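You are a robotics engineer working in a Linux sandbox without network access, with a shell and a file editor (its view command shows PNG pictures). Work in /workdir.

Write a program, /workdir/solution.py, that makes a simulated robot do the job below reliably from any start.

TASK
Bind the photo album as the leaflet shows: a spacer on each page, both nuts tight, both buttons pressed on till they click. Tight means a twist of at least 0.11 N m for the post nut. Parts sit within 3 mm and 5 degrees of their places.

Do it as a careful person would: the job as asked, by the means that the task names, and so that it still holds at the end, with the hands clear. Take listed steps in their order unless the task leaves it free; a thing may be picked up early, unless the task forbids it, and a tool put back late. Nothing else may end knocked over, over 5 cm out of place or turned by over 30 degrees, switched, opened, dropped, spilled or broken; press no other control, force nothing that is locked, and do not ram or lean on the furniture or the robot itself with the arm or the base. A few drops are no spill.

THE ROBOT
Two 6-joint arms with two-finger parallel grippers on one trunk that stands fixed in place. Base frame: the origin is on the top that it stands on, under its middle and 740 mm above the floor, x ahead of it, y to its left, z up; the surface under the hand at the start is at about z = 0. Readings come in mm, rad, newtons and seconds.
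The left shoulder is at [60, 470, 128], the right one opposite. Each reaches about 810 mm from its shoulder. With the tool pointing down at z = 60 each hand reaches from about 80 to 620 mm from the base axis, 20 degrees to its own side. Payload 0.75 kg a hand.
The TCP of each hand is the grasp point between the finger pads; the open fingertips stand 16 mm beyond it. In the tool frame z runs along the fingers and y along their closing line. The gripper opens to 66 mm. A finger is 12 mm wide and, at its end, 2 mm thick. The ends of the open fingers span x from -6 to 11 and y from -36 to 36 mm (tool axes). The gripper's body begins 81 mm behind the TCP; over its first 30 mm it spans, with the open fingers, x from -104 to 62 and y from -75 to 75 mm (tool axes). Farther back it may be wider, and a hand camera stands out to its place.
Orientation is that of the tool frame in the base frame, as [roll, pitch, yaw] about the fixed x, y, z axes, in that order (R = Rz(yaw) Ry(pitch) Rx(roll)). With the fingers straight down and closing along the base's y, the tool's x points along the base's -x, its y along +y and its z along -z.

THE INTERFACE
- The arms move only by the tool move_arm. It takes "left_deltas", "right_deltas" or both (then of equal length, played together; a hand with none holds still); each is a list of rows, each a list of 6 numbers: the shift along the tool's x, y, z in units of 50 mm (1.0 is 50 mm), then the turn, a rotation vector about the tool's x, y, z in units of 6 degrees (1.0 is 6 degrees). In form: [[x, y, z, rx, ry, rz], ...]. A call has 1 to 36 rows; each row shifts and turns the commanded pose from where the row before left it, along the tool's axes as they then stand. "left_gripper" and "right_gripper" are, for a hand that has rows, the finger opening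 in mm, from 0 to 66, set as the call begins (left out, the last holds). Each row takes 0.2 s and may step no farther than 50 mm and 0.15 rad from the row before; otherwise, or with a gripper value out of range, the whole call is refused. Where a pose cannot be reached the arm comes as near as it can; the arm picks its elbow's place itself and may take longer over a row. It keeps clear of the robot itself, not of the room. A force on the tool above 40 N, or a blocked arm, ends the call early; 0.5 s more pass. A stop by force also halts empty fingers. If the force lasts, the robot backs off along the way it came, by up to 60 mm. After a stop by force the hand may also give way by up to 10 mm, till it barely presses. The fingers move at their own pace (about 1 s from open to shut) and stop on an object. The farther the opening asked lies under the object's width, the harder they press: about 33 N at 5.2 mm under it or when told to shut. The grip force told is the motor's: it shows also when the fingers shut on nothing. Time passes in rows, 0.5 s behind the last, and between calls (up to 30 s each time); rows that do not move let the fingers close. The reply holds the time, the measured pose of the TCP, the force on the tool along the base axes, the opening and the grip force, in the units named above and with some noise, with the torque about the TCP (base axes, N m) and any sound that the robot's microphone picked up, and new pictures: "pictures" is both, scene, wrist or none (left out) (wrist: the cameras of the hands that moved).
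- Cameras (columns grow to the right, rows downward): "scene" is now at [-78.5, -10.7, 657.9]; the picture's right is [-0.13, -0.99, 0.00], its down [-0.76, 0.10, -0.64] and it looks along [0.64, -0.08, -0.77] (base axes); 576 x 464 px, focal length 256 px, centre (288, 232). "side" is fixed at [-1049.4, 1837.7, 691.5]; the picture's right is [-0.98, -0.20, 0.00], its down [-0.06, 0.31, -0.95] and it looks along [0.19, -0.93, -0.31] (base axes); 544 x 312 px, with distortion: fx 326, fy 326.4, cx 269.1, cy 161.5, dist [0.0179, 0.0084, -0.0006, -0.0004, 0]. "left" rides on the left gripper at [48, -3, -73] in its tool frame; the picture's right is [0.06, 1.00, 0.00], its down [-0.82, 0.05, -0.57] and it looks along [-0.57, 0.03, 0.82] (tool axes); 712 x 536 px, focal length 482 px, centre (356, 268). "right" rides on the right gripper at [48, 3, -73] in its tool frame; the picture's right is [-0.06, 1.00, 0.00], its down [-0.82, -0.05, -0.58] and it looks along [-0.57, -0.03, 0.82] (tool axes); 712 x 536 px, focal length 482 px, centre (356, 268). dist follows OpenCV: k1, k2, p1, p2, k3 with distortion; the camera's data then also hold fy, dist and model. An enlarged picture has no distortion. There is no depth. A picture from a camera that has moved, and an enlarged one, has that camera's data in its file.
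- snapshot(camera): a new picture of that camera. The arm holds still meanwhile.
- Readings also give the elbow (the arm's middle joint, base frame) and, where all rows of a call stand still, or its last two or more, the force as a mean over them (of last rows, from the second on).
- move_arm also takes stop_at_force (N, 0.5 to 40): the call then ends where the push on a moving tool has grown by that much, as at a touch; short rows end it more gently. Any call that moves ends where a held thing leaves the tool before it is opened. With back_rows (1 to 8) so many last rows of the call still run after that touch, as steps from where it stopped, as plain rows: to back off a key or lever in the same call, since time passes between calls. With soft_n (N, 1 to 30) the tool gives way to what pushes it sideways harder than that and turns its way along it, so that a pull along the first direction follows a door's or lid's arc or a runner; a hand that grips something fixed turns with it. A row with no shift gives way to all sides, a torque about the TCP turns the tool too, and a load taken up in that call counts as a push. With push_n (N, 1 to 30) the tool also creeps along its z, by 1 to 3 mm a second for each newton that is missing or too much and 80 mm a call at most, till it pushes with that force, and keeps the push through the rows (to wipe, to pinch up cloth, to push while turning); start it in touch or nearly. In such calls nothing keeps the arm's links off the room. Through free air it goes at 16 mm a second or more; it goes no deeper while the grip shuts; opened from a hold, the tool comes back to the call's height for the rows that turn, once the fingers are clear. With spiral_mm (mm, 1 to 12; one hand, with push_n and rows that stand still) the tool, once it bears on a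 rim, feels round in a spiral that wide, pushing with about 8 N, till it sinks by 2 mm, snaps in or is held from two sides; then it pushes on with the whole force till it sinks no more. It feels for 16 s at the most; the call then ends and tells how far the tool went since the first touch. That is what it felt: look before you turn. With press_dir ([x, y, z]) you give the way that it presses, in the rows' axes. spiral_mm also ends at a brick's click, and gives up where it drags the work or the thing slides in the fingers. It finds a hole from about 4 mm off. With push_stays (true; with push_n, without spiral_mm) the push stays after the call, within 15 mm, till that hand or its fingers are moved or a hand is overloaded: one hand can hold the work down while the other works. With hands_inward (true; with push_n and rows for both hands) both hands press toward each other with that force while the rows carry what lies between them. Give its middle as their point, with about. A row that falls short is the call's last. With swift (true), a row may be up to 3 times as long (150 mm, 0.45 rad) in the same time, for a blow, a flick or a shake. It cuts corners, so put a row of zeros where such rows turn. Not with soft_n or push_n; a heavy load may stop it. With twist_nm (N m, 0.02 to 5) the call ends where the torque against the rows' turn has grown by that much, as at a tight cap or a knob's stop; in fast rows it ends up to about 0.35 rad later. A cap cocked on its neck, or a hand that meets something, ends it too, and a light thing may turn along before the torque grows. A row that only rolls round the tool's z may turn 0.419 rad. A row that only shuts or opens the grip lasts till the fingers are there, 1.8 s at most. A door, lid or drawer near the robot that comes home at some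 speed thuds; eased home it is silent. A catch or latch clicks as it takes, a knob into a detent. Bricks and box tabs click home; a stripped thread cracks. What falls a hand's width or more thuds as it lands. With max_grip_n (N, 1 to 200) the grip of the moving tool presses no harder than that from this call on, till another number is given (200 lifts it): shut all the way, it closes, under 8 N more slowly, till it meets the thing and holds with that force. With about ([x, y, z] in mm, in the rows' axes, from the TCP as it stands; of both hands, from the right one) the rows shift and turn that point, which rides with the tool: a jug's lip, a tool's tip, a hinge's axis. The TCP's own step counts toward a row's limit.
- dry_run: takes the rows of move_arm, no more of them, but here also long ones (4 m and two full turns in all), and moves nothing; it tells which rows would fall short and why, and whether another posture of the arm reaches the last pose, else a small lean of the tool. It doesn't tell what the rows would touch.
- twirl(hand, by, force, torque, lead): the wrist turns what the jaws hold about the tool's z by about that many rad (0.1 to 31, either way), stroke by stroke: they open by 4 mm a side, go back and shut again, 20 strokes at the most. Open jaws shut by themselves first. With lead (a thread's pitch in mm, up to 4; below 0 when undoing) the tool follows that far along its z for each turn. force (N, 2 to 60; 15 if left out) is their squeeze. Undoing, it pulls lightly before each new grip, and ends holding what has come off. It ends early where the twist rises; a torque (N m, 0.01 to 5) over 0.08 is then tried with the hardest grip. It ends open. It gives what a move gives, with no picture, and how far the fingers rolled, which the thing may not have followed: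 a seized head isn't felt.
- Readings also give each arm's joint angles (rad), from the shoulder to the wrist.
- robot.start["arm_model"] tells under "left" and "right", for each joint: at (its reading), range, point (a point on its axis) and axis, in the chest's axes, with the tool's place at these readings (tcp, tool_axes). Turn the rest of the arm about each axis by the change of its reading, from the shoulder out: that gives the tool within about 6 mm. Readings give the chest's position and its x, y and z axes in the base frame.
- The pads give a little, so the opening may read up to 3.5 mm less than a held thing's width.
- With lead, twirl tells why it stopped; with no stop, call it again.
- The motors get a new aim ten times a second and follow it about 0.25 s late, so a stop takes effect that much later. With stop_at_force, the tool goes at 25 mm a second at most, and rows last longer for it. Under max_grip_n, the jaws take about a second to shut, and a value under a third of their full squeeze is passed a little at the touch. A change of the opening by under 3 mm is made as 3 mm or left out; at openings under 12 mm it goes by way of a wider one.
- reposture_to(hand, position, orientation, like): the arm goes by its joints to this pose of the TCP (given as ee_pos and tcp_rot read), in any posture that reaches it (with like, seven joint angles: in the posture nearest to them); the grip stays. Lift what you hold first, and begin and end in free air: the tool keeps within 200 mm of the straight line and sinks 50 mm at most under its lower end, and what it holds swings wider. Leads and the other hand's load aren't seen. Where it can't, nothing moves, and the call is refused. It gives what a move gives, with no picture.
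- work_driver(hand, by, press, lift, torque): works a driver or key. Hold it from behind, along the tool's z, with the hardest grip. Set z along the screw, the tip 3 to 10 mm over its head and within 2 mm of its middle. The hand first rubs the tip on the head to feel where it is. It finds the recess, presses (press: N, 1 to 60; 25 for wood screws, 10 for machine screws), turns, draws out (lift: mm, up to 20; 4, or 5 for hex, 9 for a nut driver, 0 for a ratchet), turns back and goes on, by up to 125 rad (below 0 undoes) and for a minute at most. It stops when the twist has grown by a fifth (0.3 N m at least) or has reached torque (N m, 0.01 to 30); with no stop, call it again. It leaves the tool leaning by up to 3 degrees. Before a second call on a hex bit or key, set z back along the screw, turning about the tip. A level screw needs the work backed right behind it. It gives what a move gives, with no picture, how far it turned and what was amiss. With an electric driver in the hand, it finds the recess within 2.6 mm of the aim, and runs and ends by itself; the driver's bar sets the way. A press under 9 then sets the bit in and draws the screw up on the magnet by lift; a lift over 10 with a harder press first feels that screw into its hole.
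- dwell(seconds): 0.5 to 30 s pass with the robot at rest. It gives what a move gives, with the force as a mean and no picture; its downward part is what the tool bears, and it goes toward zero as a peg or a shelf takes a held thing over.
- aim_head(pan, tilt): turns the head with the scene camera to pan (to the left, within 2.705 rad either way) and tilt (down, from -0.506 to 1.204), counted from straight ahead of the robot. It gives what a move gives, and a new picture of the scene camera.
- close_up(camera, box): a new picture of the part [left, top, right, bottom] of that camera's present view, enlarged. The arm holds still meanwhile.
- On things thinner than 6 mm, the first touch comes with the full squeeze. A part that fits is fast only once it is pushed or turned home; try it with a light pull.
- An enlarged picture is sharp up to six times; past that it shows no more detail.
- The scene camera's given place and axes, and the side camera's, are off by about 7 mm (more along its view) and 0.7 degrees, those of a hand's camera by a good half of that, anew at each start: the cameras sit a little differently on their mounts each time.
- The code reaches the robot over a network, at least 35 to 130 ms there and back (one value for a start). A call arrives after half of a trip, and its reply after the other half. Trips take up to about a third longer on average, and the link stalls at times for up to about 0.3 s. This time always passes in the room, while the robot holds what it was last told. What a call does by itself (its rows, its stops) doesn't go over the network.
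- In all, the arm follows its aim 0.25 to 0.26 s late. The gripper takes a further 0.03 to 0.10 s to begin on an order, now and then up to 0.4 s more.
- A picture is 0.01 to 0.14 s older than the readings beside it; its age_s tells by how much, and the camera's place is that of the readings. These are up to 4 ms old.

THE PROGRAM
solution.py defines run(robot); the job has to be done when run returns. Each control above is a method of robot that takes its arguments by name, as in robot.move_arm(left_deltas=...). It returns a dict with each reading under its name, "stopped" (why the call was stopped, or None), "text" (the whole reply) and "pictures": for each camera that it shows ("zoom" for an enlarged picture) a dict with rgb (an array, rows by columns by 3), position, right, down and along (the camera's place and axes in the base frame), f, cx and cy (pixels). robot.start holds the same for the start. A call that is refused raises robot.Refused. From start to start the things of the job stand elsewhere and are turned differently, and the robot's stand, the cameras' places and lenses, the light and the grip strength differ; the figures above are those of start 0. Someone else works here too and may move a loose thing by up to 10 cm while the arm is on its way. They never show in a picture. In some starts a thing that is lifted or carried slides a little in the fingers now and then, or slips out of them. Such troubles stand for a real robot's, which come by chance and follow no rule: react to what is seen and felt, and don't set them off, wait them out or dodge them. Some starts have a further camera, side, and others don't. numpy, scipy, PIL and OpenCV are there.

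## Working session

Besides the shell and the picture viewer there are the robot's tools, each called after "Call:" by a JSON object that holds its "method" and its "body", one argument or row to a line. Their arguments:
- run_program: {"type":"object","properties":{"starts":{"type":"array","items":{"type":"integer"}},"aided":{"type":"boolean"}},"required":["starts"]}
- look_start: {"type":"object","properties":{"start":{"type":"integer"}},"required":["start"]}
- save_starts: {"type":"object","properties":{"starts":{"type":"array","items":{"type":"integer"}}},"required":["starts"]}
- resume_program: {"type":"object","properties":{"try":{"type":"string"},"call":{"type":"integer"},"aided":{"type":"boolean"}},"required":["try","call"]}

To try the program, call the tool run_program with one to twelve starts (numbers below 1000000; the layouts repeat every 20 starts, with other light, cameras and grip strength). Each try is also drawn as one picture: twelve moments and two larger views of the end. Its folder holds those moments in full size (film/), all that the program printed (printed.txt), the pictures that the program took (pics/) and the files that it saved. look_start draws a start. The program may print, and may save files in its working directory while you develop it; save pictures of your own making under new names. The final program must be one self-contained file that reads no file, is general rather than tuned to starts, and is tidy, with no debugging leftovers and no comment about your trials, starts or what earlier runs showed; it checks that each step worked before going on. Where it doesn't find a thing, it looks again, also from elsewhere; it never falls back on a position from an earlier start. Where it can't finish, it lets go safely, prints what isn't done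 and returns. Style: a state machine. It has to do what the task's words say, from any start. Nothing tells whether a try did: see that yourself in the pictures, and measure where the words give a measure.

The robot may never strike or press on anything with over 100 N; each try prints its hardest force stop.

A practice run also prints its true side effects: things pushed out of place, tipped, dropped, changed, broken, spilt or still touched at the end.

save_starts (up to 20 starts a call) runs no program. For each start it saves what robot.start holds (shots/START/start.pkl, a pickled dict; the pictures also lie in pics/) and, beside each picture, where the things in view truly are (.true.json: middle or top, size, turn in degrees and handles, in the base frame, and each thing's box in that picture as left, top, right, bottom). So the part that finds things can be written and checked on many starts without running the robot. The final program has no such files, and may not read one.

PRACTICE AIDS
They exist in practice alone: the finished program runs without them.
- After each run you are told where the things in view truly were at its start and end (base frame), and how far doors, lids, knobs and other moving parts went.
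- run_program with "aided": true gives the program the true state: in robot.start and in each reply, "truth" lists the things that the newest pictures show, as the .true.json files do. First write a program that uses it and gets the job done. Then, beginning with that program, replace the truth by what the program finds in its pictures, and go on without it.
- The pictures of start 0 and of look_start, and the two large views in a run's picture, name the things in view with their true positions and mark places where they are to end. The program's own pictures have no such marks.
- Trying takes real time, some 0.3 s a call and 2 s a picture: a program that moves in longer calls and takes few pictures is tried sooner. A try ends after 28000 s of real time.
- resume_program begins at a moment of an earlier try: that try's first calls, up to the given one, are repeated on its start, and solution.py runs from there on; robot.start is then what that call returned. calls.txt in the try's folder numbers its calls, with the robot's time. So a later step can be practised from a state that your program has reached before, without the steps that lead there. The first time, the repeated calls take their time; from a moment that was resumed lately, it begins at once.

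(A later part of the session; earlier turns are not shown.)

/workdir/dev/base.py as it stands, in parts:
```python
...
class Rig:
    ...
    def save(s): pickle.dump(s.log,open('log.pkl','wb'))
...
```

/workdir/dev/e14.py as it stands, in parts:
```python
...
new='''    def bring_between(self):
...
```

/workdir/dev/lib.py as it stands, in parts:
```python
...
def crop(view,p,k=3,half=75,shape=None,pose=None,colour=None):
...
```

View /workdir/v/end040.png

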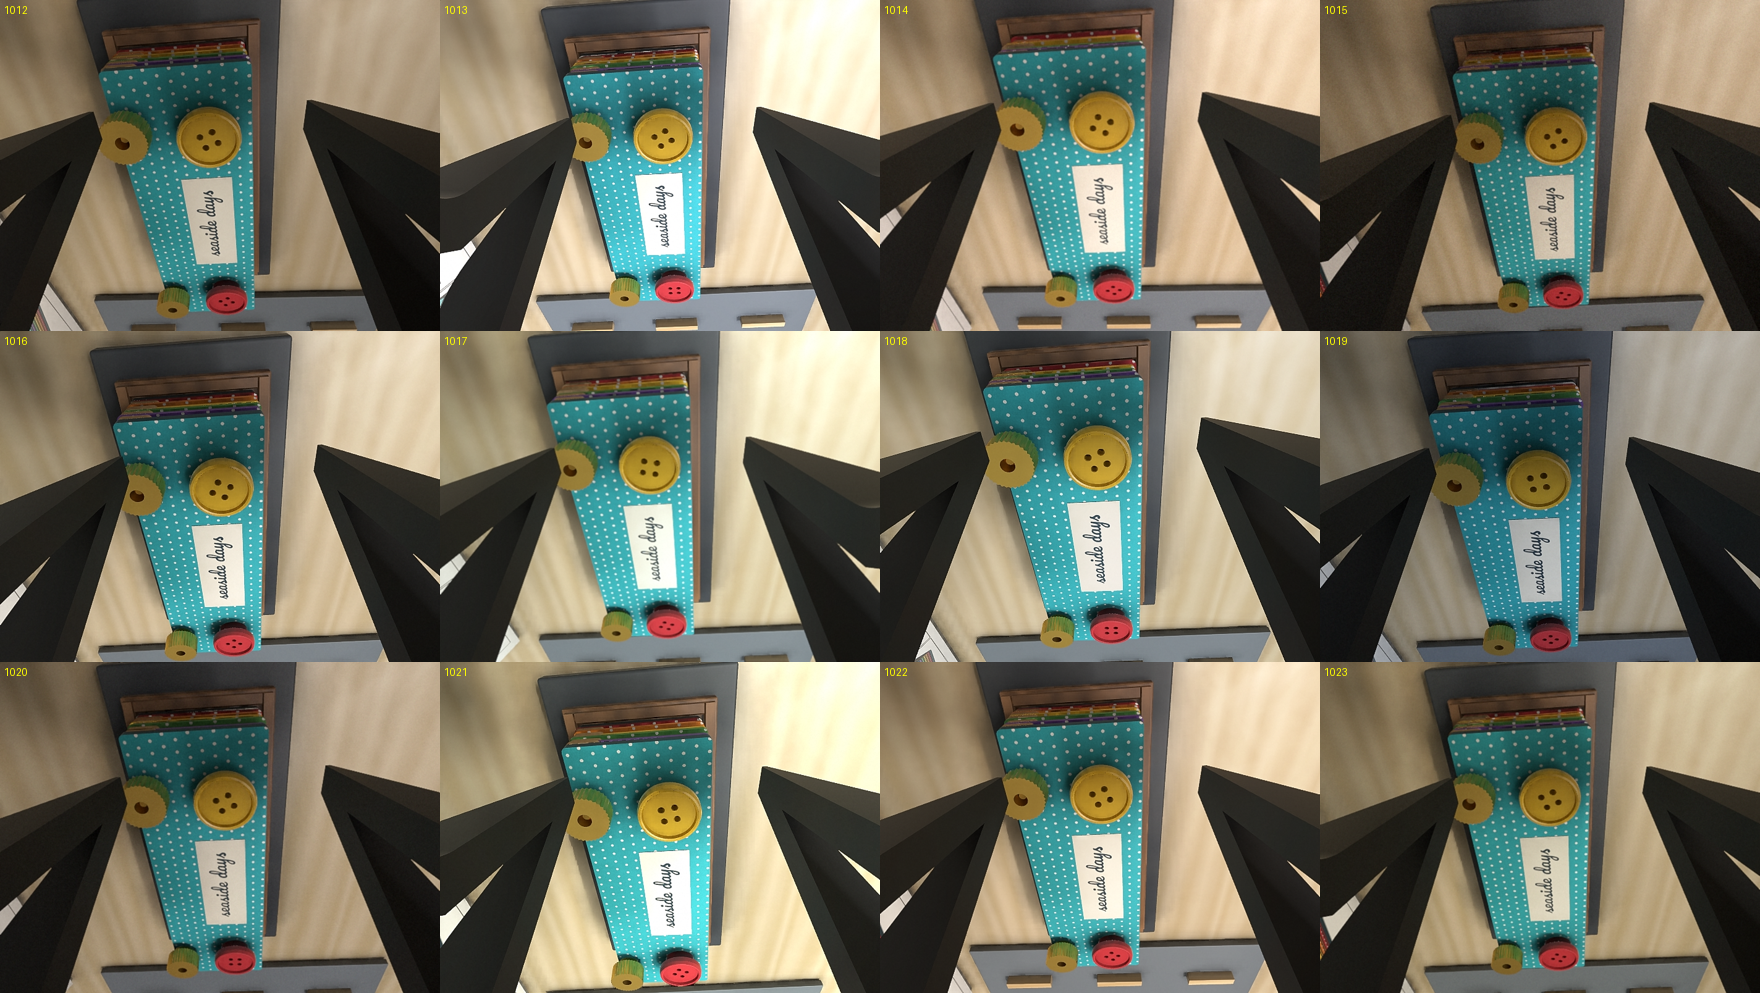

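View /workdir/runs/040_start1023/film.png

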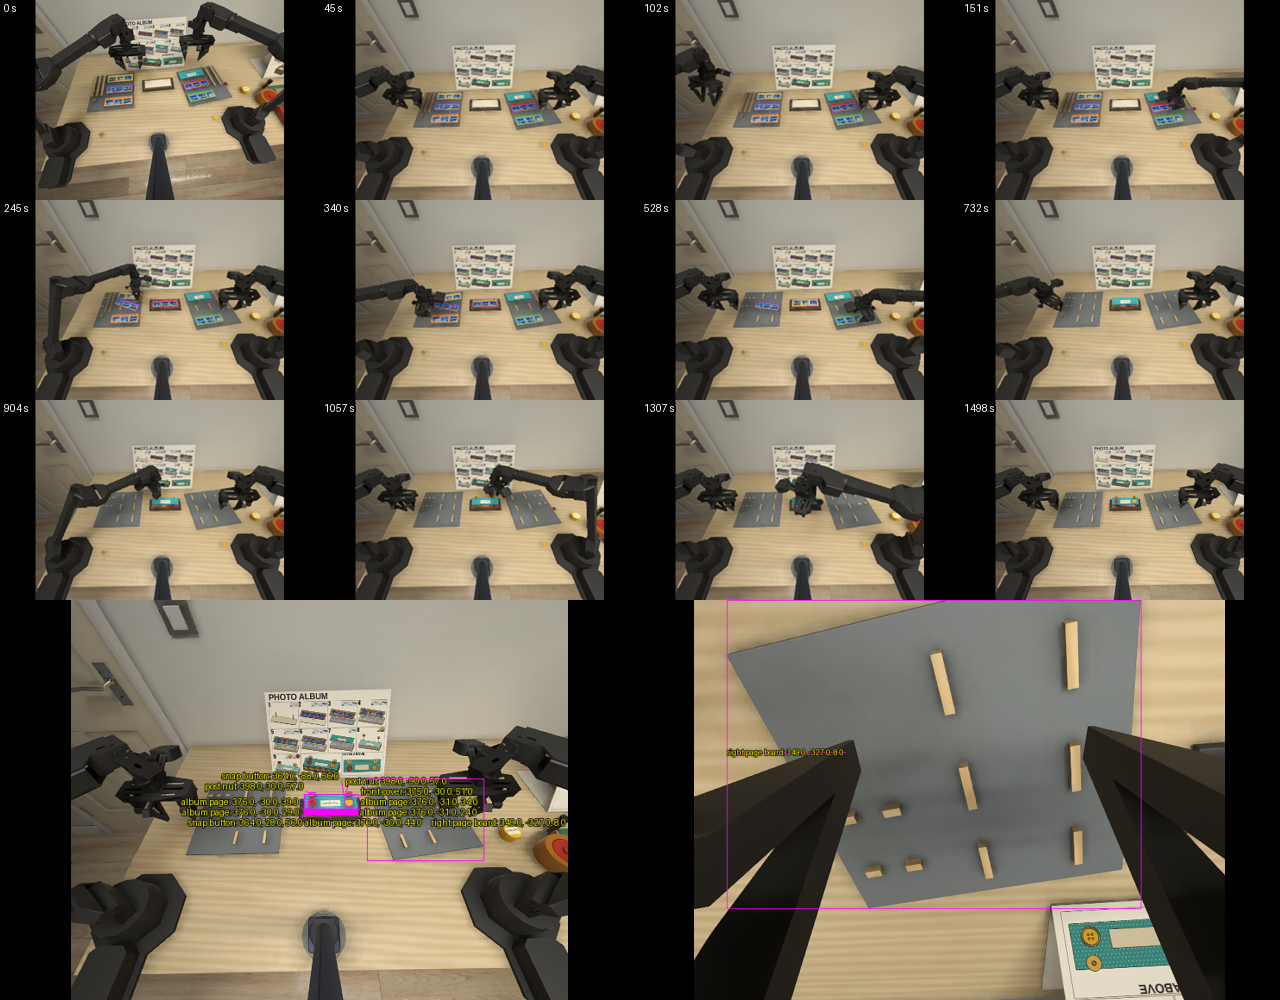

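```bash
cd /workdir; python3 - <<'E'
import glob
from PIL import Image, ImageDraw
fs=sorted(glob.glob('runs/040_start1023/film/*.png')); print(fs)
M=Image.new('RGB',(1500,450))
for i,f in enumerate([fs[1],fs[5],fs[6]]):
    im=Image.open(f).convert('RGB'); w,h=im.size
    c=im.crop((int(.2*w),int(.38*h),int(.6*w),int(.74*h))).resize((500,450),Image.LANCZOS); ImageDraw.Draw(c).text((4,4),f.split('/')[-1],fill=(255,0,0)); M.paste(c,(i*500,0))
M.save('v/p1023.png')
E
```

```text
['runs/040_start1023/film/00_0s.png', 'runs/040_start1023/film/01_45s.png', 'runs/040_start1023/film/02_102s.png', 'runs/040_start1023/film/03_151s.png', 'runs/040_start1023/film/04_245s.png', 'runs/040_start1023/film/05_340s.png', 'runs/040_start1023/film/06_528s.png', 'runs/040_start1023/film/07_732s.png', 'runs/040_start1023/film/08_904s.png', 'runs/040_start1023/film/09_1057s.png', 'runs/040_start1023/film/10_1307s.png', 'runs/040_start1023/film/11_1498s.png']
```

View /workdir/v/p1023.png

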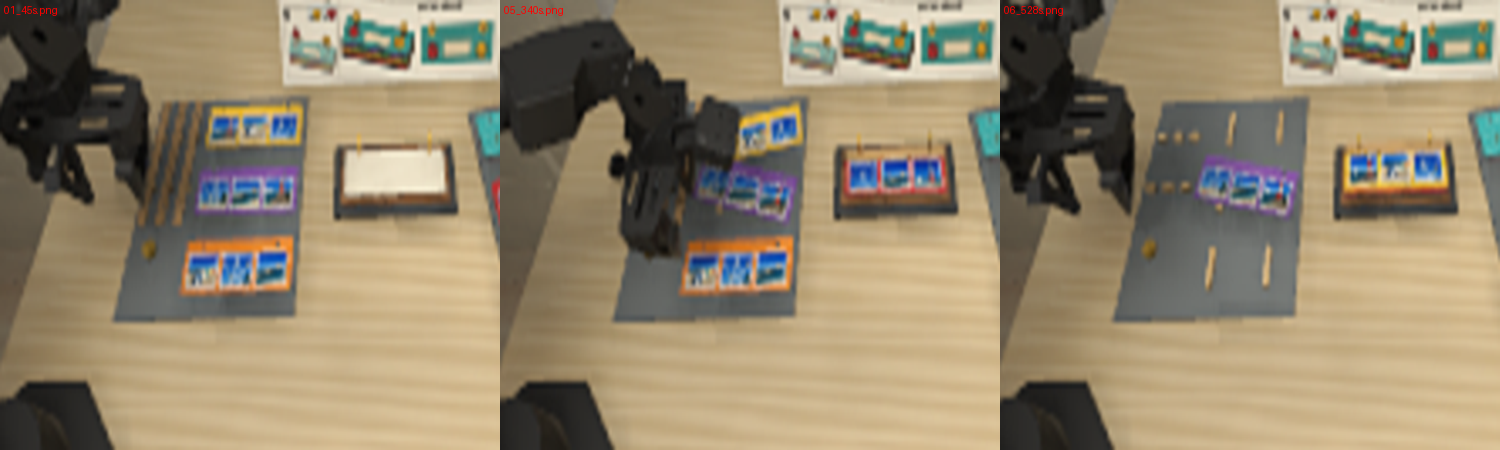

